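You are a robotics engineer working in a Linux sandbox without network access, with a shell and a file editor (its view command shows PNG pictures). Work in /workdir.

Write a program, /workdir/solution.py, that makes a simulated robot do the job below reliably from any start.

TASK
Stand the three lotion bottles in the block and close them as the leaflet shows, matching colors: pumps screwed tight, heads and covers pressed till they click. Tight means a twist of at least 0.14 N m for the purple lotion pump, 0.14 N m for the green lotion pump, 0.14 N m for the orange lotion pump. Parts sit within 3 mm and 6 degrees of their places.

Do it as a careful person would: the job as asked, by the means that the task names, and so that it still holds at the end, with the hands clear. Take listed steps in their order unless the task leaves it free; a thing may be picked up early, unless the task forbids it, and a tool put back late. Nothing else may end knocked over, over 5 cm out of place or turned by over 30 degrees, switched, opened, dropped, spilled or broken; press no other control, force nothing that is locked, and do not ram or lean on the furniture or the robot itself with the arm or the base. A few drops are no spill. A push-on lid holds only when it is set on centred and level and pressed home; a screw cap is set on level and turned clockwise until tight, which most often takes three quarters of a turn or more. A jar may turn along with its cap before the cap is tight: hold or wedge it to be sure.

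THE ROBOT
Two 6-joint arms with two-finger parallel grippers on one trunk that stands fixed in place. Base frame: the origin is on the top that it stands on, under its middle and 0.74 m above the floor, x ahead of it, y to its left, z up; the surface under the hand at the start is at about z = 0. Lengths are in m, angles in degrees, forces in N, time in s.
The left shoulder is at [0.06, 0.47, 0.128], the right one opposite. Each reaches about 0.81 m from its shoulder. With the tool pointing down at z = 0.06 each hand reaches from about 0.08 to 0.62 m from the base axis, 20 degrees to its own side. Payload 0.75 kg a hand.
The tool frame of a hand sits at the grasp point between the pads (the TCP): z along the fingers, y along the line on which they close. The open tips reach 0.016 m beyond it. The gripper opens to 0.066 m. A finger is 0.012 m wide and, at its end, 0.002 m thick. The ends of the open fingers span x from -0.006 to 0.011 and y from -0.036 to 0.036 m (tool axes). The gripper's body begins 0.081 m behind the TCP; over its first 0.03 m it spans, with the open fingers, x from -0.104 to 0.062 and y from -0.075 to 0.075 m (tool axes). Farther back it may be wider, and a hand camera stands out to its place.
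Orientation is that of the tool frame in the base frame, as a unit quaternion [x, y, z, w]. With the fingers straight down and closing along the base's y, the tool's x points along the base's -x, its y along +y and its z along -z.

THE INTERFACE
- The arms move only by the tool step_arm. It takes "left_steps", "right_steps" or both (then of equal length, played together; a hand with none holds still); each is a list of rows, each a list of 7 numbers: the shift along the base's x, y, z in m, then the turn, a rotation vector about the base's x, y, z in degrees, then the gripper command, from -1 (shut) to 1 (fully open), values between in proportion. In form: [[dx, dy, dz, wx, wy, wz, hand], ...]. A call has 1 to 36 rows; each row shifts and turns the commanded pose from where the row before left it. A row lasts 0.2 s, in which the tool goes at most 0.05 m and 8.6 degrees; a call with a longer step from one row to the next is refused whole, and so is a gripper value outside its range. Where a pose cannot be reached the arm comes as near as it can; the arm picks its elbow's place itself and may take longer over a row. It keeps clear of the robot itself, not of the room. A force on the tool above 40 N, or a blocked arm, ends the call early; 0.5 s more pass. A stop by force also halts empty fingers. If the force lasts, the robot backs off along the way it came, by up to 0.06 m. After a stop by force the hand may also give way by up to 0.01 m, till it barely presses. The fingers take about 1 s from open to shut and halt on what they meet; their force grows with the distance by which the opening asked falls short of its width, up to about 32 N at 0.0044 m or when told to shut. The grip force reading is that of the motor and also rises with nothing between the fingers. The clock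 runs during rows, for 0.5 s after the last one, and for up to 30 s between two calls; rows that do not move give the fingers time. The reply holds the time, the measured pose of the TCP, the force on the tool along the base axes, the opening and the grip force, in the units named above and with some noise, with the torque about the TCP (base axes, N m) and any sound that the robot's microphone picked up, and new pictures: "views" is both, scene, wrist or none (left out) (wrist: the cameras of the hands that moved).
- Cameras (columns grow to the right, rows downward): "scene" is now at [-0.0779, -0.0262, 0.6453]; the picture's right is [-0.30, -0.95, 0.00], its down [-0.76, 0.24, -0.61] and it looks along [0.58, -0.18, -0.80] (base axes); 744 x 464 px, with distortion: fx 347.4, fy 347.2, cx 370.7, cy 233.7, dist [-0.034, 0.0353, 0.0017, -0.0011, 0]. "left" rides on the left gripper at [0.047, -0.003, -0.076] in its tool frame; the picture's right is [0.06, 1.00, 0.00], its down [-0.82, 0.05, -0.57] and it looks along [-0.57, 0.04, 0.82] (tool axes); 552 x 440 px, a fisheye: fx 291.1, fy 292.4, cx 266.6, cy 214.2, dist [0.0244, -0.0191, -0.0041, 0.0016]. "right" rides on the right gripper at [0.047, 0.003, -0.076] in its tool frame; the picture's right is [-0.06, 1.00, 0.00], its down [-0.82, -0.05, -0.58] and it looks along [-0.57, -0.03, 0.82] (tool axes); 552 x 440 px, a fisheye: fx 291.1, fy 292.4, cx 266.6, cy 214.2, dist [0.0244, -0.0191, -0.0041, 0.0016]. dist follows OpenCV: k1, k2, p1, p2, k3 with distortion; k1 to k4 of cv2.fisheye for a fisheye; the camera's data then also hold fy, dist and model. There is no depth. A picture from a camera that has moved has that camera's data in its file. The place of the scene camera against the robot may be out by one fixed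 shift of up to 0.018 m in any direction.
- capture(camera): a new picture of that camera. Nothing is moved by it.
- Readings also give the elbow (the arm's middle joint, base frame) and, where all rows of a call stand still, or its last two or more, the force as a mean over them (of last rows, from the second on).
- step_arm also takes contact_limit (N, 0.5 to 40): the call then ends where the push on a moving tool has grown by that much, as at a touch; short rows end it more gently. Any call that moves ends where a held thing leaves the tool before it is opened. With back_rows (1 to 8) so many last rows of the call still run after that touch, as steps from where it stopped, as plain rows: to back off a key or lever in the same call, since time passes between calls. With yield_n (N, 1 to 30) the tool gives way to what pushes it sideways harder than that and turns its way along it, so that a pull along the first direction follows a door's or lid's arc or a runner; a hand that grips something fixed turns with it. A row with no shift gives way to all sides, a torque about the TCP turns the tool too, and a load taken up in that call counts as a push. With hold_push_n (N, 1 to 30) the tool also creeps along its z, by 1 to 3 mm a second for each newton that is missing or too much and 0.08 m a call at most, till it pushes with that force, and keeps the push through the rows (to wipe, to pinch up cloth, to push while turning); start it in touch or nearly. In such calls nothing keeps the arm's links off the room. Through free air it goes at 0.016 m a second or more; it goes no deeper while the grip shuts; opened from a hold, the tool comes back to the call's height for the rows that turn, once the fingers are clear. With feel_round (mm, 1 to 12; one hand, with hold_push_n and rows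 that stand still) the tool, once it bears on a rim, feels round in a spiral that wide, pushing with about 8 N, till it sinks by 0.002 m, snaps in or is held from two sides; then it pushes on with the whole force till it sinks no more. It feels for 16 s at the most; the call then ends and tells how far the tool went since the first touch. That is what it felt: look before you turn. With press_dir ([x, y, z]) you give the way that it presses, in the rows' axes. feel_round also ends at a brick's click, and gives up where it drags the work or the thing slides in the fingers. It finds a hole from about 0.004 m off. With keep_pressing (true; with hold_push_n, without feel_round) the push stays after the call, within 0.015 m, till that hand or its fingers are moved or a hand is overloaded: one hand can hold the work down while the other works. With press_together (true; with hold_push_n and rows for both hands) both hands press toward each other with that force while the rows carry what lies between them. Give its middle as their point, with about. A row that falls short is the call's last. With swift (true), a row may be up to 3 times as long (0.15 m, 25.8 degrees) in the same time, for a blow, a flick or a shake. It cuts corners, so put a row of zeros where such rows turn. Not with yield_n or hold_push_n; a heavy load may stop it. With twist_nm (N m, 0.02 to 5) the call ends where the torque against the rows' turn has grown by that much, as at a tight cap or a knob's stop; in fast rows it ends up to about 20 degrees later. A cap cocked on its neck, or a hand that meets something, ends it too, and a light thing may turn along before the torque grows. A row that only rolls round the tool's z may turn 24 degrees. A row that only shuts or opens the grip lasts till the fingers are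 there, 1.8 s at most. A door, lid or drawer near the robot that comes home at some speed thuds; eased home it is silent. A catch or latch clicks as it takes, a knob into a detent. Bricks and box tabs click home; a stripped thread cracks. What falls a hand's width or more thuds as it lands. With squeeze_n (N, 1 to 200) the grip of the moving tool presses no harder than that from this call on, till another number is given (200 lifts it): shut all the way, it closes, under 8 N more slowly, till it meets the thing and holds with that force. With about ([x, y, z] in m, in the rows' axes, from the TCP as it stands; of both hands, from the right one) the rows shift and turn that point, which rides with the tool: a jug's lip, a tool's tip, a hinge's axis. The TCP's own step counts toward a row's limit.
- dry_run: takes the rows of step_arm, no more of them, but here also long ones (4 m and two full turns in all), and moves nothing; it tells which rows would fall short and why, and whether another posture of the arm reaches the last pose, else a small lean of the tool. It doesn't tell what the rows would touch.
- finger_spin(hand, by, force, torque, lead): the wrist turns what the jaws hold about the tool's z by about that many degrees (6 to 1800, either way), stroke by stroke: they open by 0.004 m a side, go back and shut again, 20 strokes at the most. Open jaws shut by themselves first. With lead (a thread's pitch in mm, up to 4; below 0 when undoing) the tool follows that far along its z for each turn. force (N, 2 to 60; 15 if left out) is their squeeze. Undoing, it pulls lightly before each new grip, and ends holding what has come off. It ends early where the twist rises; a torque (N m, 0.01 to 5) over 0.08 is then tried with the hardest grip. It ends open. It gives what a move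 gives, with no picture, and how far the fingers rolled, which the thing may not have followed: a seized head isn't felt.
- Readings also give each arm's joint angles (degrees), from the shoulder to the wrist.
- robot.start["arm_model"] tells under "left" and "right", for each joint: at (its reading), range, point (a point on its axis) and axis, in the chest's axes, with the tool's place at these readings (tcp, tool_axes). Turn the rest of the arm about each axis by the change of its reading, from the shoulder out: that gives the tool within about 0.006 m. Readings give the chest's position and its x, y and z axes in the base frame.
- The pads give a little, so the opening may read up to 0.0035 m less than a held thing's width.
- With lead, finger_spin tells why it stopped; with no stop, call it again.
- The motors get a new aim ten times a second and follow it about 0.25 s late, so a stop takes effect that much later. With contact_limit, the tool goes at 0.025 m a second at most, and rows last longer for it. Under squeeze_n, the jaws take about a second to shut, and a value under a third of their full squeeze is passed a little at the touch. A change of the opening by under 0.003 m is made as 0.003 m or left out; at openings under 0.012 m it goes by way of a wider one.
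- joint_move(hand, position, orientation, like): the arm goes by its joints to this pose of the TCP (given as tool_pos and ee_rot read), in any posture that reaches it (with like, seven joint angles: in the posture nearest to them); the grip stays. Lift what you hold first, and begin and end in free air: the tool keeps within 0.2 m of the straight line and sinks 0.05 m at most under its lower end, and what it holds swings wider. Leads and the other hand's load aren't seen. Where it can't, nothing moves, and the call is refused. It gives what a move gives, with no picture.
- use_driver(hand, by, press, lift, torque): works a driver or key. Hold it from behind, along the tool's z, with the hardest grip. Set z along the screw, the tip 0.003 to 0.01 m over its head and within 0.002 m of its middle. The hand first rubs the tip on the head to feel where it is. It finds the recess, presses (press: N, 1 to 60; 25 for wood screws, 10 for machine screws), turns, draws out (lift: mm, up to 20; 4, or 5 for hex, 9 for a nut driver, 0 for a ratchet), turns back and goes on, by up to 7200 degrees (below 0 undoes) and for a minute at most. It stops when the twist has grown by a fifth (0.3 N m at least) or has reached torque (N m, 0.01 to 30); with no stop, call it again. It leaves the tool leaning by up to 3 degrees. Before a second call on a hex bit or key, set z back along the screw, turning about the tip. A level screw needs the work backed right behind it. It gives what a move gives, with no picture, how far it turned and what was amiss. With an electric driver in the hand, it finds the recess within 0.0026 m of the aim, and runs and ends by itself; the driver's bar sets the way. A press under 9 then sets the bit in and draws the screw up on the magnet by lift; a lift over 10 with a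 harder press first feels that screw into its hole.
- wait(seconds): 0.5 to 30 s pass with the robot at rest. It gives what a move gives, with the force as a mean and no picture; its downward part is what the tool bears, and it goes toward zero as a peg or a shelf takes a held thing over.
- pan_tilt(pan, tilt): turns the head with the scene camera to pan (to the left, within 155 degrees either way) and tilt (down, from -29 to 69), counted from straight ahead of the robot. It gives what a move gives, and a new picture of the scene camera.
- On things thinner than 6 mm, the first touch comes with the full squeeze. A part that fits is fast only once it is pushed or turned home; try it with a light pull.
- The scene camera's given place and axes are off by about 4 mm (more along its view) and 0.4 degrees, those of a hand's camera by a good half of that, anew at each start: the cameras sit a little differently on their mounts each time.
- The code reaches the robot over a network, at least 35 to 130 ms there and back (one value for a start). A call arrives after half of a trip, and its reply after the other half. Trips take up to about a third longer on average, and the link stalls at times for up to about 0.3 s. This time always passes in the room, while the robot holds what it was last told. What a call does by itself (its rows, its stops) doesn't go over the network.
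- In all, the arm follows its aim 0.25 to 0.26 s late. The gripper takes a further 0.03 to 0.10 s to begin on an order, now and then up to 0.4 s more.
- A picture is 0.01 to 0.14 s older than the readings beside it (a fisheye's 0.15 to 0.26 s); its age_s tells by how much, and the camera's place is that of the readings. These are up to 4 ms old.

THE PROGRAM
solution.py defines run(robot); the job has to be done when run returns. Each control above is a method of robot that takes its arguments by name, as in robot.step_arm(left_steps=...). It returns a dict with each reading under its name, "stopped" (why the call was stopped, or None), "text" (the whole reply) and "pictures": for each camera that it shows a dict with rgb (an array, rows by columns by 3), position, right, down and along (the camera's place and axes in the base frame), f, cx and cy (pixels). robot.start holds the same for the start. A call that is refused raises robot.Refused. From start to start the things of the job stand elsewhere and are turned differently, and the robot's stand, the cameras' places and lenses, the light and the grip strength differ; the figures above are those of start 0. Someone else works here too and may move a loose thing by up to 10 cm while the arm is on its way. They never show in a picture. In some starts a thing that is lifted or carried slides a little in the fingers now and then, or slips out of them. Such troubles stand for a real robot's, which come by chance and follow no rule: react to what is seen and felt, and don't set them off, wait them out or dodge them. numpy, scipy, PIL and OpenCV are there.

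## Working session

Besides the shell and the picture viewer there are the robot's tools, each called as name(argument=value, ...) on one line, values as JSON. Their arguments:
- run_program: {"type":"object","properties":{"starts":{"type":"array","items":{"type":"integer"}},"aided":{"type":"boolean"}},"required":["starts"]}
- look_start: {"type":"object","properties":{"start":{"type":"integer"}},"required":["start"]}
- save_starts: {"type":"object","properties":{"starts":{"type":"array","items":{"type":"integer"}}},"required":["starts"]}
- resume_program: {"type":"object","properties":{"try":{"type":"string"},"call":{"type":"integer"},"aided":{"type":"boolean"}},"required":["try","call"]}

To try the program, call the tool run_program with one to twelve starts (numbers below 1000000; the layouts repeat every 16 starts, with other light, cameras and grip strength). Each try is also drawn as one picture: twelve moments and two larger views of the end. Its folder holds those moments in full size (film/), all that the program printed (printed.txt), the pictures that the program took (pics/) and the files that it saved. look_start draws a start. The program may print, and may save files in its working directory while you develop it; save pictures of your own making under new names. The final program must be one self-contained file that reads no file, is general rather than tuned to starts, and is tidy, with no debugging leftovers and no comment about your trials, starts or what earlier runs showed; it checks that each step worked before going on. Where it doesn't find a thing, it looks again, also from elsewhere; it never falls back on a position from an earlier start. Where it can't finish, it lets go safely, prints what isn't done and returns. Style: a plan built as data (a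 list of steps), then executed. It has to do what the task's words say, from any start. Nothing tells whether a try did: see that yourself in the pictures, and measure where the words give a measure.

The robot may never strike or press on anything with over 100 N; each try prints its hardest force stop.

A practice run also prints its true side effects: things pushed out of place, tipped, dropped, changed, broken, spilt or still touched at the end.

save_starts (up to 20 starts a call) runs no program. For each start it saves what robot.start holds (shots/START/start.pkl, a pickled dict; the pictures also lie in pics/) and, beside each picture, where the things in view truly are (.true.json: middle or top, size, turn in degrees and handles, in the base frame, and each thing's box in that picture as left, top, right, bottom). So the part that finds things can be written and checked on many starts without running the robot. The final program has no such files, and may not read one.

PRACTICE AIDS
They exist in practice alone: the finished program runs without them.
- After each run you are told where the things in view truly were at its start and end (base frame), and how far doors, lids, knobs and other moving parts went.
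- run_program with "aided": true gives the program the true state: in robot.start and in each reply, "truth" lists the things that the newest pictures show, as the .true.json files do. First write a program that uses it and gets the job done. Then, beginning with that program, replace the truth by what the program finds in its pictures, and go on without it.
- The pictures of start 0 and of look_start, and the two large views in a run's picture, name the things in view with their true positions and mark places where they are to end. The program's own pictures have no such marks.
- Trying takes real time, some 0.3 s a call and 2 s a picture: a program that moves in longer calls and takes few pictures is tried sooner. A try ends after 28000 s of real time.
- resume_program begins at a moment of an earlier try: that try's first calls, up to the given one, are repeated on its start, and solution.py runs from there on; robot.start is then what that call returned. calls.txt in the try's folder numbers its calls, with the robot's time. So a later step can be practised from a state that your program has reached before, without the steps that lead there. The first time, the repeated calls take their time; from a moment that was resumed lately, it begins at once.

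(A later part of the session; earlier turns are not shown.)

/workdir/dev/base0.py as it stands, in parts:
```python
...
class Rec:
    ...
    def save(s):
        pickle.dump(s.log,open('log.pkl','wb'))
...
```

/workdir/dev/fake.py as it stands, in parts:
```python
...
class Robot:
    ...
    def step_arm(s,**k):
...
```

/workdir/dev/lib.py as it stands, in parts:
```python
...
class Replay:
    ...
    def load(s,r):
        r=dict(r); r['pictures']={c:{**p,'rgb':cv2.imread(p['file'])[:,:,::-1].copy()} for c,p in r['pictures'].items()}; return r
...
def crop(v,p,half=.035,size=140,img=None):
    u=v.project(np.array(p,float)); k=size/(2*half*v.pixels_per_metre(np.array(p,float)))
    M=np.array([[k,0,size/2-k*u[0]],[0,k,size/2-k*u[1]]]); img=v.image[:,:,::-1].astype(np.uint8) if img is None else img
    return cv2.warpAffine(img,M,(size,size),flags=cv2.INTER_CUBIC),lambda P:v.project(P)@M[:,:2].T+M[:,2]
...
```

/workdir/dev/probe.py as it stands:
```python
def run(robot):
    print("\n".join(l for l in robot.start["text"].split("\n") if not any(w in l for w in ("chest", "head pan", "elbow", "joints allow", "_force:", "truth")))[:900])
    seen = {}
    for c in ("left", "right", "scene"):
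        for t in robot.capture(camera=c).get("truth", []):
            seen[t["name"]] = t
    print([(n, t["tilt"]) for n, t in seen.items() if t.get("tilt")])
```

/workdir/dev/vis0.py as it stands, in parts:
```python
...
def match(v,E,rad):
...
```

resume_program(try="039_start148", call=190, aided=true)

```text
start 148: the program ran to its end; ended at 565 s after 3 calls; force stops 0; side effects: none; picture: runs/041_start148/film.png
truly, at the start (base frame, m): capping block middle [0.346, 0.09, 0.027], turned -90.0 degrees; purple lotion bottle middle [0.339, 0.285, 0.053], turned 150.0 degrees; green lotion bottle middle [0.221, 0.243, 0.053], turned -113.0 degrees; orange lotion bottle middle [0.451, 0.047, 0.053], turned -35.0 degrees; purple lotion pump middle [0.153, -0.118, 0.016], turned -34.0 degrees; purple pump head middle [0.224, 0.113, 0.019], turned 29.0 degrees; purple pump cover middle [0.392, -0.219, 0.027], turned -109.0 degrees; green lotion pump middle [0.45, -0.068, 0.025], turned -167.0 degrees; green pump head middle [0.189, 0.321, 0.019], turned -80.0 degrees; green pump cover middle [0.519, -0.186, 0.015], turned -92.0 degrees; orange lotion pump middle [0.438, 0.169, 0.025], turned -112.0 degrees; orange pump head middle [0.273, -0.05, 0.019], turned 84.0 degrees; orange pump cover middle [0.215, -0.197, 0.028], turned -76.0 degrees; white prep board middle [0.326, 0.09, 0.005], turned -90.0 degrees; pump rack middle [0.336, -0.11, 0.043], turned -90.0 degrees; capping leaflet middle [0.594, 0.115, 0.133], turned -90.0 degrees
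truly, at the end (base frame, m): capping block middle [0.346, 0.09, 0.027], turned -90.0 degrees; purple lotion bottle middle [0.354, 0.176, 0.063], turned -90.0 degrees; green lotion bottle middle [0.354, 0.091, 0.063], turned -90.0 degrees; orange lotion bottle middle [0.354, 0.02, 0.064], turned -90.0 degrees; purple lotion pump middle [0.153, -0.118, 0.016], turned -34.0 degrees; purple pump head middle [0.224, 0.113, 0.019], turned 29.0 degrees; purple pump cover middle [0.392, -0.219, 0.027], turned -109.0 degrees; green lotion pump middle [0.452, -0.067, 0.025], turned -166.0 degrees; green pump head middle [0.189, 0.321, 0.019], turned -80.0 degrees; green pump cover middle [0.519, -0.186, 0.015], turned -92.0 degrees; orange lotion pump middle [0.354, 0.035, 0.073], turned -8.0 degrees; orange pump head middle [0.273, -0.05, 0.019], turned 84.0 degrees; orange pump cover middle [0.215, -0.197, 0.028], turned -76.0 degrees; pump rack middle [0.336, -0.11, 0.043], turned -90.0 degrees; white prep board middle [0.326, 0.09, 0.005], turned -90.0 degrees; guest towel middle [0.296, -0.403, 0.019], its own corners [[0.24, -0.294, 0.003], [0.224, -0.432, 0.019], [0.186, -0.512, 0.007], [0.314, -0.306, 0.05]], 33% lying open
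time: 564.8
left_tool_pos: [0.3561, 0.0076, 0.1545]
left_ee_rot: [-0.526, 0.849, -0.047, -0.003]
left_mean force: [4.78, -7.68, 1.51]
left_torque: [0.08, 0.09, 0.0]
left_gripper_width: 0.0456
left_joint angles: [57.2, 37.9, 0.0, 47.2, 0.4, 89.5, 120.8]
right_tool_pos: [0.2904, -0.4182, 0.2528]
right_ee_rot: [-0.003, 1.0, 0.009, -0.007]
right_mean force: [0.0, -0.08, -0.02]
right_torque: [0.0, 0.02, 0.0]
right_gripper_width: 0.0659
right_joint angles: [11.8, -22.7, 0.0, 108.0, 1.1, 95.3, 11.5]
[('green lotion bottle', 1), ('orange lotion bottle', 57), ('purple lotion pump', 90), ('green lotion pump', 90), ('green pump cover', 90), ('orange lotion pump', 57)]
```

resume_program(try="039_start153", call=512, aided=true)

```text
start 153: the program ran to its end; ended at 1347 s after 3 calls; force stops 0; side effects: pump head1 is still touched; picture: runs/042_start153/film.png
truly, at the start (base frame, m): capping block middle [0.399, 0.117, 0.027], turned 99.0 degrees; purple lotion bottle middle [0.336, 0.305, 0.053], turned -90.0 degrees; green lotion bottle middle [0.171, 0.203, 0.053], turned -86.0 degrees; orange lotion bottle middle [0.421, 0.305, 0.053], turned -90.0 degrees; purple lotion pump middle [0.161, -0.17, 0.016], turned -13.0 degrees; purple pump head middle [0.272, 0.01, 0.019], turned 150.0 degrees; purple pump cover middle [0.52, -0.191, 0.015], turned 81.0 degrees; green lotion pump middle [0.357, -0.061, 0.025], turned 111.0 degrees; green pump head middle [0.149, 0.262, 0.009], turned 94.0 degrees; green pump cover middle [0.377, -0.211, 0.027], turned -49.0 degrees; orange lotion pump middle [0.336, -0.11, 0.066], turned -90.0 degrees; orange pump head middle [0.251, 0.069, 0.019], turned 86.0 degrees; orange pump cover middle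 [0.18, -0.239, 0.028], turned -137.0 degrees; pump rack middle [0.336, -0.11, 0.043], turned -90.0 degrees; white prep board middle [0.326, 0.09, 0.005], turned -90.0 degrees; capping leaflet middle [0.597, 0.081, 0.133], turned -89.0 degrees
truly, at the end (base frame, m): capping block middle [0.399, 0.117, 0.027], turned 99.0 degrees; purple lotion bottle middle [0.406, 0.031, 0.063], turned 99.0 degrees; green lotion bottle middle [0.392, 0.115, 0.063], turned 101.0 degrees; orange lotion bottle middle [0.378, 0.199, 0.063], turned 100.0 degrees; purple lotion pump middle [0.406, 0.031, 0.081], turned 110.0 degrees; purple pump head middle [0.406, 0.032, 0.13], turned 159.0 degrees; purple pump cover middle [0.52, -0.191, 0.015], turned 81.0 degrees; green lotion pump middle [0.392, 0.115, 0.081], turned -168.0 degrees; green pump head middle [0.39, 0.117, 0.168], turned -128.0 degrees; green pump cover middle [0.377, -0.211, 0.027], turned -49.0 degrees; orange lotion pump middle [0.378, 0.199, 0.081], turned -18.0 degrees; orange pump head middle [0.378, 0.199, 0.13], turned 111.0 degrees; orange pump cover middle [0.18, -0.239, 0.028], turned -137.0 degrees; white prep board middle [0.326, 0.09, 0.005], turned -90.0 degrees; capping leaflet middle [0.597, 0.081, 0.133], turned -89.0 degrees; guest towel middle [0.296, -0.403, 0.019], its own corners [[0.24, -0.293, 0.003], [0.224, -0.432, 0.019], [0.186, -0.512, 0.007], [0.315, -0.306, 0.05]], 33% lying open
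time: 1347.0
left_tool_pos: [0.3843, 0.1124, 0.1764]
left_ee_rot: [0.944, 0.183, 0.265, -0.066]
left_mean force: [0.29, -0.07, 1.77]
left_torque: [0.06, 0.07, 0.03]
left_gripper_width: 0.0156
left_joint angles: [60.3, 21.5, 0.0, 76.0, -32.1, 81.2, -93.1]
right_tool_pos: [0.2899, -0.423, 0.2488]
right_ee_rot: [-0.017, 1.0, -0.005, -0.003]
right_mean force: [0.55, -0.1, -0.02]
right_torque: [-0.03, -0.02, 0.02]
right_gripper_width: 0.066
right_joint angles: [12.0, -23.2, 0.0, 109.1, -0.5, 94.5, 10.0]
[('purple pump head', 3), ('purple pump cover', 90), ('green pump head', 8), ('orange pump head', 2)]
```

```bash
cd /workdir; ls runs | tail -2; ls runs/04[12]*/pics
```

```text
041_start148
042_start153
runs/041_start148/pics:
227_left.json
227_left.png
228_left.json
228_left.png
229_right.json
229_right.png
230_scene.json
230_scene.png

runs/042_start153/pics:
564_left.json
564_left.png
565_left.json
565_left.png
566_right.json
566_right.png
567_scene.json
567_scene.png
```

```bash
cd /workdir && cp tmp/final_039.py solution.py
python3 -c "
from PIL import Image
ps=[Image.open('runs/041_start148/pics/228_left.png'),Image.open('runs/041_start148/pics/230_scene.png').crop((280,110,556,330)).resize((552,440),Image.LANCZOS),Image.open('runs/042_start153/pics/565_left.png').crop((150,40,426,260)).resize((552,440),Image.LANCZOS)]
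im=Image.new('RGB',(552*3,440))
for i,p in enumerate(ps): im.paste(p.convert('RGB'),(552*i,0))
im.save('tmp/m1.png')
"
```

```text
(no output)
```

View /workdir/tmp/m1.png

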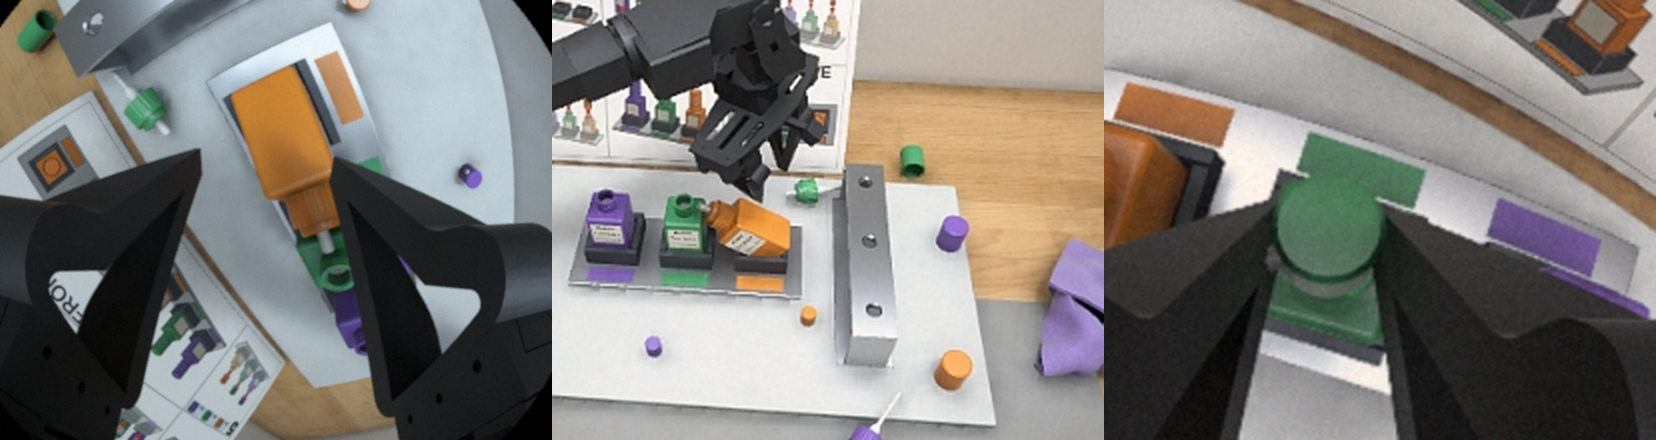

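```bash
cd /workdir && for k in head cover bottle; do echo $k; grep -h "found .* $k " runs/03[238]_*/dbg.txt runs/040*/dbg.txt | awk '{print $NF}' | sort -n | uniq -c | awk '{printf "%s:%s ",$2,$1}'; echo; done
cat > dev/t90.py <<'EOF'
import sys,pickle,glob,re,numpy as np
out={}
for d in sorted(sum([glob.glob(f'/workdir/runs/{r}_*') for r in sys.argv[1:]],[])):
    log=pickle.load(open(d+'/log.pkl','rb'))
    for l in open(d+'/dbg.txt'):
        m=re.match(r'(\d+) t\d+ felt (\w+) (\w+) 0 (\[.*?\])',l)
        if not m: continue
        c=int(m[1])
        for i in range(c,0,-1):
            if log[i][2].get('pictures'):
                t=[t for t in log[i][2].get('truth',[]) if t['name'].startswith(m[2]) and t['name'].endswith(m[3])]
                j=max(k for k in range(i,c+1) if 'feel_round' in log[k][1])
                if t: out.setdefault(m[3],[]).append((t[0]['tilt'],round(log[j][2]['time']-log[j-1][2]['time']),'snap' in l))
                break
for k,v in out.items(): print(k,' '.join('%d/%ds%s'%(a,b,'*'*c) for a,b,c in sorted(v)))
EOF
python3 dev/t90.py 029 033 040; cp dev/probe.py solution.py
```

```text
head
0:10 1:42 2:13 3:2 88:2 89:1 90:1 
cover
0:14 1:34 2:1 87:1 88:12 89:5 92:1 179:1 
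bottle
0:62 1:3 90:4 91:1 
bottle 0/19s 0/19s 0/19s 1/4s 1/19s 1/19s 1/19s 1/19s 1/19s 1/19s 1/19s 1/19s 1/19s 1/19s 1/19s 1/19s 1/19s 1/19s 1/19s 1/20s 1/20s 2/4s 2/4s 2/4s 2/19s 2/20s 3/5s
pump 0/3s 0/4s 0/4s 0/5s 0/5s 0/6s 0/7s 0/9s 0/9s 0/18s 0/18s 0/18s 0/19s 0/19s 1/3s 1/4s 1/5s 1/6s 1/7s 1/18s 1/18s 1/18s 1/18s 1/18s 1/18s 1/19s 2/18s
head 0/5s* 0/13s* 0/17s 0/18s 1/5s* 1/5s* 1/6s* 1/7s* 1/12s* 1/17s 1/17s 1/17s 1/17s* 1/18s 1/18s 1/18s* 2/5s* 2/7s* 2/8s* 2/8s* 2/16s* 2/16s* 2/17s 2/17s* 2/18s 3/18s 5/18s
cover 0/2s* 0/4s* 0/17s 0/17s 0/17s 0/18s 0/18s 0/18s 0/18s 0/18s 0/18s 0/18s 0/18s 1/2s* 1/2s* 1/5s* 1/5s* 1/5s* 1/5s* 1/6s* 1/6s* 1/7s* 1/11s* 1/17s 1/18s 2/18s
```

resume_program(try="039_start148", call=185, aided=true)

```text
start 148: the program ran to its end; ended at 555 s after 3 calls; force stops 0; side effects: pump engine2 is still touched; picture: runs/043_start148/film.png
truly, at the start (base frame, m): capping block middle [0.346, 0.09, 0.027], turned -90.0 degrees; purple lotion bottle middle [0.339, 0.285, 0.053], turned 150.0 degrees; green lotion bottle middle [0.221, 0.243, 0.053], turned -113.0 degrees; orange lotion bottle middle [0.451, 0.047, 0.053], turned -35.0 degrees; purple lotion pump middle [0.153, -0.118, 0.016], turned -34.0 degrees; purple pump head middle [0.224, 0.113, 0.019], turned 29.0 degrees; purple pump cover middle [0.392, -0.219, 0.027], turned -109.0 degrees; green lotion pump middle [0.45, -0.068, 0.025], turned -167.0 degrees; green pump head middle [0.189, 0.321, 0.019], turned -80.0 degrees; green pump cover middle [0.519, -0.186, 0.015], turned -92.0 degrees; orange lotion pump middle [0.438, 0.169, 0.025], turned -112.0 degrees; orange pump head middle [0.273, -0.05, 0.019], turned 84.0 degrees; orange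 pump cover middle [0.215, -0.197, 0.028], turned -76.0 degrees; white prep board middle [0.326, 0.09, 0.005], turned -90.0 degrees; pump rack middle [0.336, -0.11, 0.043], turned -90.0 degrees; capping leaflet middle [0.594, 0.115, 0.133], turned -90.0 degrees
truly, at the end (base frame, m): capping block middle [0.346, 0.09, 0.027], turned -90.0 degrees; purple lotion bottle middle [0.354, 0.176, 0.063], turned -90.0 degrees; green lotion bottle middle [0.353, 0.09, 0.063], turned -90.0 degrees; orange lotion bottle middle [0.354, 0.005, 0.065], turned -88.0 degrees; purple lotion pump middle [0.153, -0.118, 0.016], turned -34.0 degrees; purple pump head middle [0.224, 0.113, 0.019], turned 29.0 degrees; purple pump cover middle [0.392, -0.219, 0.027], turned -109.0 degrees; green lotion pump middle [0.452, -0.067, 0.025], turned -166.0 degrees; green pump head middle [0.189, 0.321, 0.019], turned -80.0 degrees; green pump cover middle [0.519, -0.186, 0.015], turned -92.0 degrees; orange lotion pump middle [0.354, 0.006, 0.083], turned -13.0 degrees; orange pump head middle [0.273, -0.05, 0.019], turned 84.0 degrees; orange pump cover middle [0.215, -0.197, 0.028], turned -76.0 degrees; pump rack middle [0.336, -0.11, 0.043], turned -90.0 degrees; white prep board middle [0.326, 0.09, 0.005], turned -90.0 degrees; guest towel middle [0.296, -0.403, 0.019], its own corners [[0.24, -0.294, 0.003], [0.224, -0.432, 0.019], [0.186, -0.512, 0.007], [0.314, -0.306, 0.05]], 33% lying open
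time: 554.6
left_tool_pos: [0.3582, 0.009, 0.1123]
left_ee_rot: [-0.058, 0.998, 0.001, 0.001]
left_torque: [-0.28, -0.19, -0.09]
left_gripper_width: 0.0285
left_joint angles: [57.2, 43.4, 0.0, 45.3, -0.1, 91.4, 63.8]
right_tool_pos: [0.2907, -0.418, 0.2528]
right_ee_rot: [-0.003, 1.0, 0.009, -0.007]
right_torque: [-0.01, 0.01, -0.01]
right_gripper_width: 0.0659
right_joint angles: [11.8, -22.7, 0.0, 108.0, 1.1, 95.3, 11.5]
stopped in row 9 (left hand): the torque grew by the amount asked; the commanded pose is now the measured one
[('purple lotion pump', 90), ('green lotion pump', 90), ('green pump cover', 90)]
```

```bash
cd /workdir && cp tmp/final_039.py solution.py
```

```text
(no output)
```

```bash
cd /workdir; cp dev/probe.py solution.py
```

```text
(no output)
```

resume_program(try="039_start148", call=187, aided=true)

```text
start 148: the program ran to its end; ended at 558 s after 3 calls; force stops 0; side effects: pump engine2 is still touched; picture: runs/044_start148/film.png
truly, at the start (base frame, m): capping block middle [0.346, 0.09, 0.027], turned -90.0 degrees; purple lotion bottle middle [0.339, 0.285, 0.053], turned 150.0 degrees; green lotion bottle middle [0.221, 0.243, 0.053], turned -113.0 degrees; orange lotion bottle middle [0.451, 0.047, 0.053], turned -35.0 degrees; purple lotion pump middle [0.153, -0.118, 0.016], turned -34.0 degrees; purple pump head middle [0.224, 0.113, 0.019], turned 29.0 degrees; purple pump cover middle [0.392, -0.219, 0.027], turned -109.0 degrees; green lotion pump middle [0.45, -0.068, 0.025], turned -167.0 degrees; green pump head middle [0.189, 0.321, 0.019], turned -80.0 degrees; green pump cover middle [0.519, -0.186, 0.015], turned -92.0 degrees; orange lotion pump middle [0.438, 0.169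, 0.025], turned -112.0 degrees; orange pump head middle [0.273, -0.05, 0.019], turned 84.0 degrees; orange pump cover middle [0.215, -0.197, 0.028], turned -76.0 degrees; white prep board middle [0.326, 0.09, 0.005], turned -90.0 degrees; pump rack middle [0.336, -0.11, 0.043], turned -90.0 degrees; capping leaflet middle [0.594, 0.115, 0.133], turned -90.0 degrees
truly, at the end (base frame, m): capping block middle [0.346, 0.09, 0.027], turned -90.0 degrees; purple lotion bottle middle [0.354, 0.176, 0.063], turned -90.0 degrees; green lotion bottle middle [0.353, 0.09, 0.063], turned -90.0 degrees; orange lotion bottle middle [0.354, 0.002, 0.074], turned -90.0 degrees; purple lotion pump middle [0.153, -0.118, 0.016], turned -34.0 degrees; purple pump head middle [0.224, 0.113, 0.019], turned 29.0 degrees; purple pump cover middle [0.392, -0.219, 0.027], turned -109.0 degrees; green lotion pump middle [0.452, -0.067, 0.025], turned -166.0 degrees; green pump head middle [0.189, 0.321, 0.019], turned -80.0 degrees; green pump cover middle [0.519, -0.186, 0.015], turned -92.0 degrees; orange lotion pump middle [0.353, 0.001, 0.092], turned -15.0 degrees; orange pump head middle [0.273, -0.05, 0.019], turned 84.0 degrees; orange pump cover middle [0.215, -0.197, 0.028], turned -76.0 degrees; pump rack middle [0.336, -0.11, 0.043], turned -90.0 degrees; white prep board middle [0.326, 0.09, 0.005], turned -90.0 degrees; guest towel middle [0.296, -0.403, 0.019], its own corners [[0.24, -0.294, 0.003], [0.224, -0.432, 0.019], [0.186, -0.512, 0.007], [0.314, -0.306, 0.05]], 33% lying open
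time: 558.1
left_tool_pos: [0.3571, 0.0105, 0.1224]
left_ee_rot: [-0.037, 0.999, 0.019, -0.009]
left_mean force: [-5.37, 8.31, -3.62]
left_torque: [-0.05, -0.05, 0.02]
left_gripper_width: 0.0456
left_joint angles: [57.2, 45.9, 0.0, 38.8, -0.2, 97.7, 61.4]
right_tool_pos: [0.2904, -0.4182, 0.2528]
right_ee_rot: [-0.003, 1.0, 0.009, -0.007]
right_mean force: [0.0, -0.08, -0.02]
right_torque: [0.0, 0.02, 0.0]
right_gripper_width: 0.0659
right_joint angles: [11.8, -22.7, 0.0, 108.0, 1.1, 95.3, 11.5]
[('orange lotion bottle', 4), ('purple lotion pump', 90), ('green lotion pump', 90), ('green pump cover', 90), ('orange lotion pump', 4)]
```

```bash
cd /workdir && cp tmp/final_039.py solution.py
```

```text
(no output)
```

```bash
cd /workdir; python3 -c "
from PIL import Image
import glob
im=Image.new('RGB',(552*3,440))
ps=[Image.open(sorted(glob.glob(f'runs/{r}_start148/pics/*left.png'))[-1]) for r in ('043','044')]+[Image.open(sorted(glob.glob('runs/044_start148/pics/*scene.png'))[-1]).crop((330,130,514,277)).resize((552,440),Image.LANCZOS)]
for i,p in enumerate(ps): im.paste(p.convert('RGB'),(552*i,0))
im.save('tmp/m1.png')
"; grep -n "strokeplan\|stroke orange" runs/040_start148/dbg.txt | head -8 | cut -c1-150
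```

```text
183:165 strokeplan left lean 0 count 33
191:173 t493 stroke orange pump 240 [-1.2 -0.4 -2.9][-2.0 -1.1 -0.0] F [1.3, -2.7, 12.8] T [0.35, 0.12, 0.02] heard None | None
194:176 strokeplan left lean 0 count 33
202:183 t524 stroke orange pump 240 [-1.0 -0.5 -3.2][-2.0 -1.2 -0.5] F [2.1, -4.2, 12.0] T [0.37, 0.15, -0.02] heard None | None
205:186 strokeplan left lean 0 count 33
213:195 t553 stroke orange pump 60 [1.2 -0.1 -0.6][-0.8 -0.4 -2.8] F [4.2, -7.0, 8.2] T [0.18, 0.22, -0.09] heard None | stopped in row 10 (left hand)
216:198 strokeplan left lean 0 count 33
224:204 t570 stroke orange pump 8 [-0.6 -0.2 -0.5][0.0 0.2 -0.1] F [1.6, -2.7, 8.1] T [0.0, 0.09, -0.3] heard None | stopped in row 3 (left hand): the
```

View /workdir/tmp/m1.png

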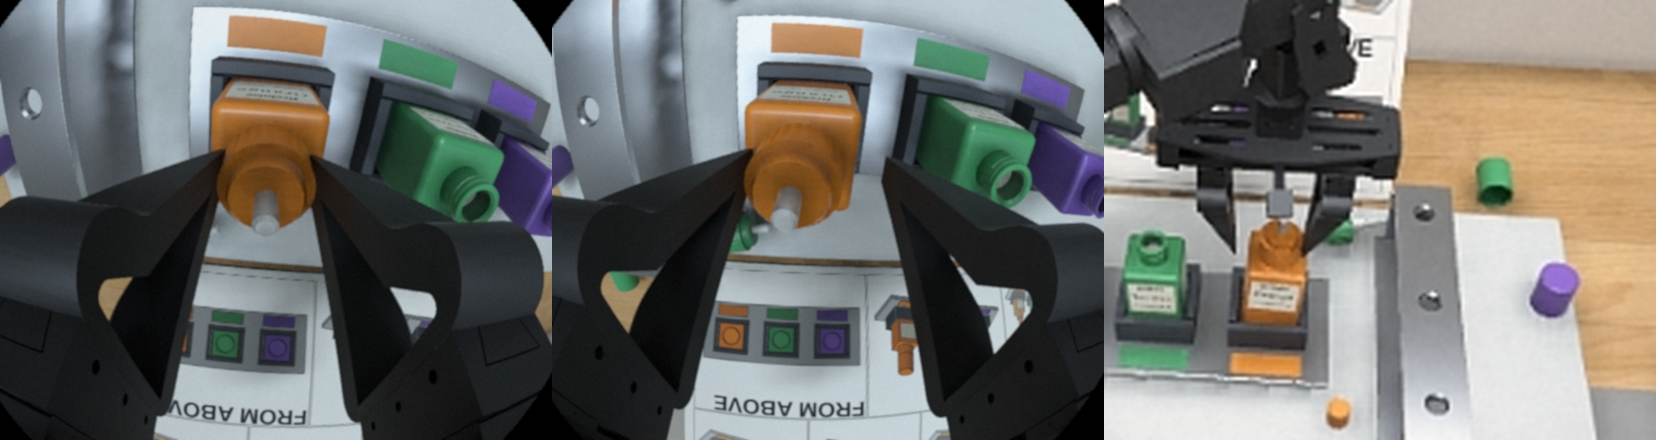

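```bash
cd /workdir
cp dev/probe.py solution.py
```

```text
(no output)
```

resume_program(try="039_start153", call=537, aided=true)

```text
start 153: the program ran to its end; ended at 1425 s after 3 calls; force stops 0; side effects: none; picture: runs/045_start153/film.png
truly, at the start (base frame, m): capping block middle [0.399, 0.117, 0.027], turned 99.0 degrees; purple lotion bottle middle [0.336, 0.305, 0.053], turned -90.0 degrees; green lotion bottle middle [0.171, 0.203, 0.053], turned -86.0 degrees; orange lotion bottle middle [0.421, 0.305, 0.053], turned -90.0 degrees; purple lotion pump middle [0.161, -0.17, 0.016], turned -13.0 degrees; purple pump head middle [0.272, 0.01, 0.019], turned 150.0 degrees; purple pump cover middle [0.52, -0.191, 0.015], turned 81.0 degrees; green lotion pump middle [0.357, -0.061, 0.025], turned 111.0 degrees; green pump head middle [0.149, 0.262, 0.009], turned 94.0 degrees; green pump cover middle [0.377, -0.211, 0.027], turned -49.0 degrees; orange lotion pump middle [0.336, -0.11, 0.066], turned -90.0 degrees; orange pump head middle [0.251, 0.069, 0.019], turned 86.0 degrees; orange pump cover middle [0.18, -0.239, 0.028], turned -137.0 degrees; pump rack middle [0.336, -0.11, 0.043], turned -90.0 degrees; white prep board middle [0.326, 0.09, 0.005], turned -90.0 degrees; capping leaflet middle [0.597, 0.081, 0.133], turned -89.0 degrees
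truly, at the end (base frame, m): capping block middle [0.399, 0.117, 0.027], turned 99.0 degrees; purple lotion bottle middle [0.406, 0.031, 0.063], turned 99.0 degrees; green lotion bottle middle [0.488, 0.128, 0.039], turned -179.0 degrees; orange lotion bottle middle [0.378, 0.199, 0.063], turned 100.0 degrees; purple lotion pump middle [0.406, 0.031, 0.081], turned 110.0 degrees; purple pump head middle [0.406, 0.032, 0.13], turned 159.0 degrees; purple pump cover middle [0.52, -0.191, 0.015], turned 81.0 degrees; green lotion pump middle [0.488, 0.146, 0.039], turned -179.0 degrees; green pump head middle [0.488, 0.197, 0.037], turned 52.0 degrees; green pump cover middle [0.377, -0.211, 0.027], turned -49.0 degrees; orange lotion pump middle [0.378, 0.199, 0.081], turned -18.0 degrees; orange pump head middle [0.378, 0.199, 0.13], turned 111.0 degrees; orange pump cover middle [0.18, -0.239, 0.028], turned -137.0 degrees; white prep board middle [0.326, 0.09, 0.005], turned -90.0 degrees; capping leaflet middle [0.598, 0.081, 0.133], turned -89.0 degrees; guest towel middle [0.296, -0.403, 0.019], its own corners [[0.24, -0.293, 0.003], [0.224, -0.432, 0.019], [0.186, -0.512, 0.007], [0.315, -0.306, 0.05]], 33% lying open
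time: 1425.0
left_tool_pos: [0.4084, 0.1391, 0.1968]
left_ee_rot: [-0.425, 0.871, -0.122, -0.212]
left_mean force: [0.31, -0.21, -2.16]
left_torque: [0.01, -0.07, 0.03]
left_gripper_width: 0.0346
left_joint angles: [32.2, 23.4, 0.0, 67.8, 28.3, 89.7, 83.8]
right_tool_pos: [0.2894, -0.4231, 0.2497]
right_ee_rot: [-0.017, 1.0, -0.004, -0.001]
right_mean force: [-0.01, -0.22, -0.03]
right_torque: [-0.02, -0.02, 0.01]
right_gripper_width: 0.066
right_joint angles: [12.0, -23.4, 0.0, 109.1, -0.5, 94.5, 10.0]
[('green lotion bottle', 90), ('purple pump head', 2), ('purple pump cover', 90), ('green lotion pump', 90), ('green pump head', 108), ('orange pump head', 1)]
```

resume_program(try="039_start153", call=557, aided=true)

```text
start 153: the program ran to its end; ended at 1461 s after 3 calls; force stops 1, the hardest at 43 N; side effects: none; picture: runs/046_start153/film.png
truly, at the start (base frame, m): capping block middle [0.399, 0.117, 0.027], turned 99.0 degrees; purple lotion bottle middle [0.336, 0.305, 0.053], turned -90.0 degrees; green lotion bottle middle [0.171, 0.203, 0.053], turned -86.0 degrees; orange lotion bottle middle [0.421, 0.305, 0.053], turned -90.0 degrees; purple lotion pump middle [0.161, -0.17, 0.016], turned -13.0 degrees; purple pump head middle [0.272, 0.01, 0.019], turned 150.0 degrees; purple pump cover middle [0.52, -0.191, 0.015], turned 81.0 degrees; green lotion pump middle [0.357, -0.061, 0.025], turned 111.0 degrees; green pump head middle [0.149, 0.262, 0.009], turned 94.0 degrees; green pump cover middle [0.377, -0.211, 0.027], turned -49.0 degrees; orange lotion pump middle [0.336, -0.11, 0.066], turned -90.0 degrees; orange pump head middle [0.251, 0.069, 0.019], turned 86.0 degrees; orange pump cover middle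 [0.18, -0.239, 0.028], turned -137.0 degrees; pump rack middle [0.336, -0.11, 0.043], turned -90.0 degrees; white prep board middle [0.326, 0.09, 0.005], turned -90.0 degrees; capping leaflet middle [0.597, 0.081, 0.133], turned -89.0 degrees
truly, at the end (base frame, m): capping block middle [0.4, 0.117, 0.027], turned 99.0 degrees; purple lotion bottle middle [0.406, 0.031, 0.063], turned 99.0 degrees; green lotion bottle middle [0.488, 0.127, 0.039], turned -179.0 degrees; orange lotion bottle middle [0.378, 0.199, 0.063], turned 100.0 degrees; purple lotion pump middle [0.406, 0.031, 0.081], turned 110.0 degrees; purple pump head middle [0.406, 0.031, 0.13], turned 159.0 degrees; purple pump cover middle [0.52, -0.191, 0.015], turned 81.0 degrees; green lotion pump middle [0.488, 0.145, 0.039], turned -179.0 degrees; green pump head middle [0.488, 0.197, 0.037], turned 51.0 degrees; green pump cover middle [0.377, -0.211, 0.027], turned -49.0 degrees; orange lotion pump middle [0.378, 0.199, 0.081], turned -18.0 degrees; orange pump head middle [0.378, 0.199, 0.13], turned 111.0 degrees; orange pump cover middle [0.18, -0.239, 0.028], turned -137.0 degrees; white prep board middle [0.326, 0.09, 0.005], turned -90.0 degrees; capping leaflet middle [0.598, 0.081, 0.133], turned -89.0 degrees; guest towel middle [0.296, -0.403, 0.019], its own corners [[0.24, -0.293, 0.003], [0.224, -0.432, 0.019], [0.186, -0.512, 0.007], [0.315, -0.306, 0.05]], 33% lying open
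time: 1460.4
left_tool_pos: [0.3964, 0.1144, 0.0641]
left_ee_rot: [0.345, 0.938, 0.013, 0.012]
left_mean force: [-0.06, 0.11, -2.48]
left_torque: [-0.03, -0.06, 0.0]
left_gripper_width: 0.0
left_joint angles: [47.4, 30.3, 0.0, 77.8, -2.0, 71.5, 7.6]
right_tool_pos: [0.2893, -0.4231, 0.2498]
right_ee_rot: [-0.016, 1.0, -0.004, 0.0]
right_mean force: [-0.08, -0.23, -0.04]
right_torque: [-0.02, -0.02, 0.01]
right_gripper_width: 0.066
right_joint angles: [12.0, -23.4, 0.0, 109.1, -0.5, 94.5, 10.1]
stops so far: 1, the hardest at 43 N
[('green lotion bottle', 90), ('purple pump head', 2), ('purple pump cover', 90), ('green lotion pump', 90), ('green pump head', 108), ('orange pump head', 1)]
```

```bash
cd /workdir && cp tmp/final_039.py solution.py; python3 -c "
from PIL import Image
import glob
im=Image.new('RGB',(460*4,367))
ps=[]
for r in ('045','046'):
    ps+=[Image.open(sorted(glob.glob(f'runs/{r}_start153/pics/*left.png'))[-1]).crop((90,0,458,293)),Image.open(sorted(glob.glob(f'runs/{r}_start153/pics/*scene.png'))[-1]).crop((250,110,434,257))]
for i,p in enumerate(ps): im.paste(p.convert('RGB').resize((460,367),Image.LANCZOS),(460*i,0))
im.save('tmp/m1.png')
"
```

```text
(no output)
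```

View /workdir/tmp/m1.png

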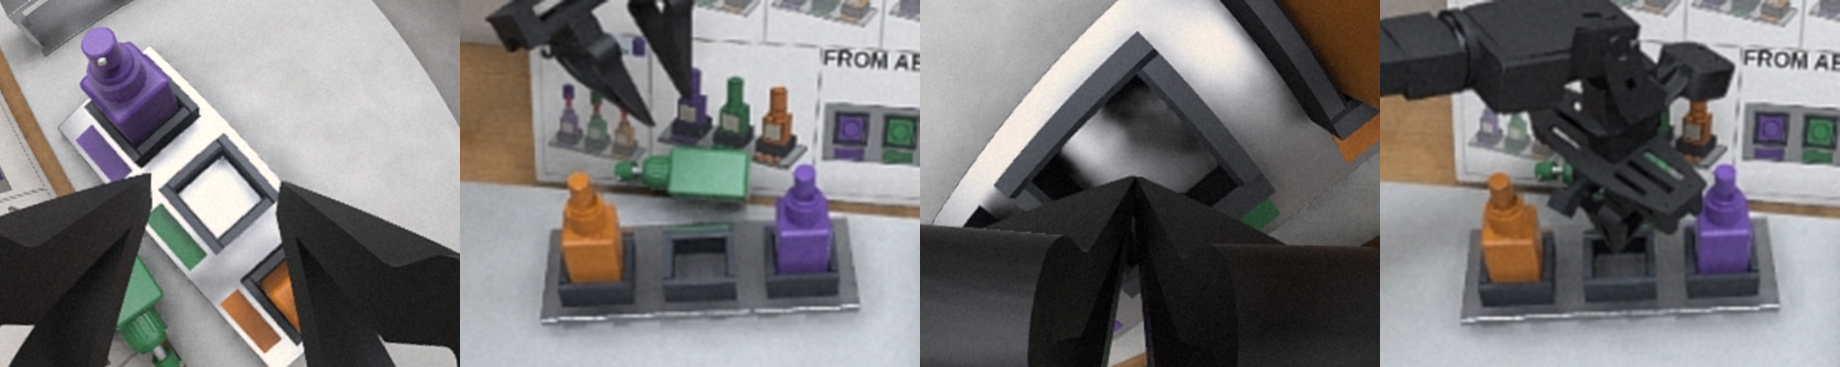

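```bash
cd /workdir
cat > dev/probe2.py <<'EOF'
import numpy as np
def show(robot, r, tag, hand, colour):
    seen = {}
    for c in (hand, "scene"):
        for t in robot.capture(camera=c).get("truth", []):
            seen[t["name"]] = t
    print(tag, r[hand + "_tool_pos"], r[hand + "_gripper_width"], r.get(hand + "_mean force"), r.get("heard"), (r["stopped"] or "")[:50],
          [(n.split()[-1], t["centre"], t["tilt"]) for n, t in seen.items() if n.startswith(colour) and t["centre"][2] > 0.05])
def step(robot, hand, shift=(0, 0, 0), turn=(0, 0, 0), width=0.0, n=1, still=3, **kw):
    g = 2 * width / 0.066 - 1
    return robot.step_arm(**{hand + "_steps": [[*np.array(shift) / n, *np.array(turn) / n, g]] * n + [[0] * 6 + [g]] * still}, **kw)
EOF
cp dev/probe2.py solution.py; cat >> solution.py <<'EOF'
def run(robot):
    S = lambda r, tag: show(robot, r, tag, "left", "green")
    S(robot.start, "start")
    S(step(robot, "left", (0, 0, 0.016), n=3), "up")
    S(step(robot, "left", (0, 0, -0.015), n=3), "down")
    for f in (22, 30):
        S(step(robot, "left", still=11, hold_push_n=f, press_dir=[0, 0, -1]), f"push{f}")
EOF
```

```text
(no output)
```

resume_program(try="039_start153", call=519, aided=true)

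```text
start 153: the program ran to its end; ended at 1384 s after 14 calls; force stops 0; side effects: pump head1 is still touched; picture: runs/047_start153/film.png
truly, at the start (base frame, m): capping block middle [0.399, 0.117, 0.027], turned 99.0 degrees; purple lotion bottle middle [0.336, 0.305, 0.053], turned -90.0 degrees; green lotion bottle middle [0.171, 0.203, 0.053], turned -86.0 degrees; orange lotion bottle middle [0.421, 0.305, 0.053], turned -90.0 degrees; purple lotion pump middle [0.161, -0.17, 0.016], turned -13.0 degrees; purple pump head middle [0.272, 0.01, 0.019], turned 150.0 degrees; purple pump cover middle [0.52, -0.191, 0.015], turned 81.0 degrees; green lotion pump middle [0.357, -0.061, 0.025], turned 111.0 degrees; green pump head middle [0.149, 0.262, 0.009], turned 94.0 degrees; green pump cover middle [0.377, -0.211, 0.027], turned -49.0 degrees; orange lotion pump middle [0.336, -0.11, 0.066], turned -90.0 degrees; orange pump head middle [0.251, 0.069, 0.019], turned 86.0 degrees; orange pump cover middle [0.18, -0.239, 0.028], turned -137.0 degrees; pump rack middle [0.336, -0.11, 0.043], turned -90.0 degrees; white prep board middle [0.326, 0.09, 0.005], turned -90.0 degrees; capping leaflet middle [0.597, 0.081, 0.133], turned -89.0 degrees
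truly, at the end (base frame, m): capping block middle [0.399, 0.117, 0.027], turned 99.0 degrees; purple lotion bottle middle [0.406, 0.031, 0.063], turned 99.0 degrees; green lotion bottle middle [0.393, 0.115, 0.063], turned 99.0 degrees; orange lotion bottle middle [0.378, 0.199, 0.063], turned 100.0 degrees; purple lotion pump middle [0.406, 0.031, 0.081], turned 110.0 degrees; purple pump head middle [0.406, 0.032, 0.13], turned 159.0 degrees; purple pump cover middle [0.52, -0.191, 0.015], turned 81.0 degrees; green lotion pump middle [0.393, 0.115, 0.081], turned -170.0 degrees; green pump head middle [0.393, 0.115, 0.129], turned -128.0 degrees; green pump cover middle [0.377, -0.211, 0.027], turned -49.0 degrees; orange lotion pump middle [0.378, 0.199, 0.081], turned -18.0 degrees; orange pump head middle [0.378, 0.199, 0.13], turned 111.0 degrees; orange pump cover middle [0.18, -0.239, 0.028], turned -137.0 degrees; white prep board middle [0.326, 0.09, 0.005], turned -90.0 degrees; capping leaflet middle [0.597, 0.081, 0.133], turned -89.0 degrees; guest towel middle [0.296, -0.403, 0.019], its own corners [[0.24, -0.293, 0.003], [0.224, -0.432, 0.019], [0.186, -0.512, 0.007], [0.315, -0.306, 0.05]], 33% lying open
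start [0.3858, 0.1106, 0.1409] 0.0156 [3.69, -2.25, 9.8] None  [('bottle', [0.391, 0.115, 0.063], 0), ('pump', [0.391, 0.115, 0.081], 0), ('head', [0.392, 0.116, 0.132], 6)]
up [0.3786, 0.112, 0.1434] 0.0156 [-0.26, 4.79, -6.31] None  [('bottle', [0.389, 0.116, 0.065], 5), ('pump', [0.387, 0.116, 0.083], 5), ('head', [0.384, 0.117, 0.134], 8)]
down [0.3824, 0.1102, 0.1419] 0.0156 [2.54, -1.8, 10.03] None  [('bottle', [0.39, 0.115, 0.063], 2), ('pump', [0.39, 0.115, 0.081], 2), ('head', [0.389, 0.115, 0.133], 7)]
push22 [0.3869, 0.1106, 0.1381] 0.0156 [1.8, -0.92, 20.05] snap  [('bottle', [0.392, 0.115, 0.063], 0), ('pump', [0.392, 0.115, 0.081], 0), ('head', [0.393, 0.115, 0.13], 6)]
push30 [0.387, 0.1098, 0.1377] 0.0156 [-2.75, 1.39, 31.19] None  [('bottle', [0.393, 0.115, 0.063], 1), ('pump', [0.393, 0.115, 0.081], 1), ('head', [0.393, 0.115, 0.129], 5)]
```

```bash
cd /workdir && cp dev/probe2.py solution.py; cat >> solution.py <<'EOF'
def run(robot):
    S = lambda r, tag: show(robot, r, tag, "left", "orange")
    S(robot.start, "start")
    S(step(robot, "left", (0, 0, -0.016), n=3, width=0.046), "down")
    S(step(robot, "left", width=0.056), "wider")
    S(step(robot, "left", width=0.066), "widest")
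    S(step(robot, "left", turn=(0, 0, 15), n=3, width=0.066), "back")
    S(step(robot, "left", (0, 0, 0.02), n=3, width=0.066), "up")
EOF
```

```text
(no output)
```

resume_program(try="039_start148", call=187, aided=true)

```text
start 148: the program ran to its end; ended at 568 s after 17 calls; force stops 0; side effects: none; picture: runs/048_start148/film.png
truly, at the start (base frame, m): capping block middle [0.346, 0.09, 0.027], turned -90.0 degrees; purple lotion bottle middle [0.339, 0.285, 0.053], turned 150.0 degrees; green lotion bottle middle [0.221, 0.243, 0.053], turned -113.0 degrees; orange lotion bottle middle [0.451, 0.047, 0.053], turned -35.0 degrees; purple lotion pump middle [0.153, -0.118, 0.016], turned -34.0 degrees; purple pump head middle [0.224, 0.113, 0.019], turned 29.0 degrees; purple pump cover middle [0.392, -0.219, 0.027], turned -109.0 degrees; green lotion pump middle [0.45, -0.068, 0.025], turned -167.0 degrees; green pump head middle [0.189, 0.321, 0.019], turned -80.0 degrees; green pump cover middle [0.519, -0.186, 0.015], turned -92.0 degrees; orange lotion pump middle [0.438, 0.169, 0.025], turned -112.0 degrees; orange pump head middle [0.273, -0.05, 0.019], turned 84.0 degrees; orange pump cover middle [0.215, -0.197, 0.028], turned -76.0 degrees; white prep board middle [0.326, 0.09, 0.005], turned -90.0 degrees; pump rack middle [0.336, -0.11, 0.043], turned -90.0 degrees; capping leaflet middle [0.594, 0.115, 0.133], turned -90.0 degrees
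truly, at the end (base frame, m): capping block middle [0.346, 0.09, 0.027], turned -90.0 degrees; purple lotion bottle middle [0.354, 0.176, 0.063], turned -90.0 degrees; green lotion bottle middle [0.353, 0.09, 0.063], turned -90.0 degrees; orange lotion bottle middle [0.355, 0.005, 0.063], turned -90.0 degrees; purple lotion pump middle [0.153, -0.118, 0.016], turned -34.0 degrees; purple pump head middle [0.224, 0.113, 0.019], turned 29.0 degrees; purple pump cover middle [0.392, -0.219, 0.027], turned -109.0 degrees; green lotion pump middle [0.452, -0.067, 0.025], turned -166.0 degrees; green pump head middle [0.189, 0.321, 0.019], turned -80.0 degrees; green pump cover middle [0.519, -0.186, 0.015], turned -92.0 degrees; orange lotion pump middle [0.355, 0.005, 0.081], turned -15.0 degrees; orange pump head middle [0.273, -0.05, 0.019], turned 84.0 degrees; orange pump cover middle [0.215, -0.197, 0.028], turned -76.0 degrees; pump rack middle [0.336, -0.11, 0.043], turned -90.0 degrees; white prep board middle [0.326, 0.09, 0.005], turned -90.0 degrees; guest towel middle [0.296, -0.403, 0.019], its own corners [[0.24, -0.294, 0.003], [0.224, -0.432, 0.019], [0.186, -0.512, 0.007], [0.314, -0.306, 0.05]], 33% lying open
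start [0.3571, 0.0105, 0.1224] 0.0456 [-5.37, 8.31, -3.62] None  [('bottle', [0.354, 0.002, 0.074], 4), ('pump', [0.353, 0.001, 0.092], 4)]
down [0.3572, 0.0092, 0.1066] 0.0456 [2.4, -3.5, 3.75] None  [('bottle', [0.355, 0.005, 0.063], 0), ('pump', [0.355, 0.004, 0.081], 0)]
wider [0.3565, 0.0099, 0.1044] 0.0554 [1.71, -2.35, 1.85] None  [('bottle', [0.355, 0.005, 0.063], 0), ('pump', [0.355, 0.005, 0.081], 0)]
widest [0.3564, 0.0095, 0.103] 0.0655 [2.1, -3.27, 1.6] None  [('bottle', [0.355, 0.005, 0.063], 0), ('pump', [0.355, 0.005, 0.081], 0)]
back [0.3561, 0.0095, 0.1056] 0.0655 [-2.91, 4.98, -1.1] None  [('bottle', [0.355, 0.005, 0.063], 0), ('pump', [0.355, 0.005, 0.081], 0)]
up [0.3557, 0.0093, 0.1289] 0.0655 [-4.88, 7.55, -1.87] None  [('bottle', [0.355, 0.005, 0.063], 0), ('pump', [0.355, 0.005, 0.081], 0)]
```

```bash
cd /workdir && cp tmp/final_039.py solution.py
```

```text
(no output)
```

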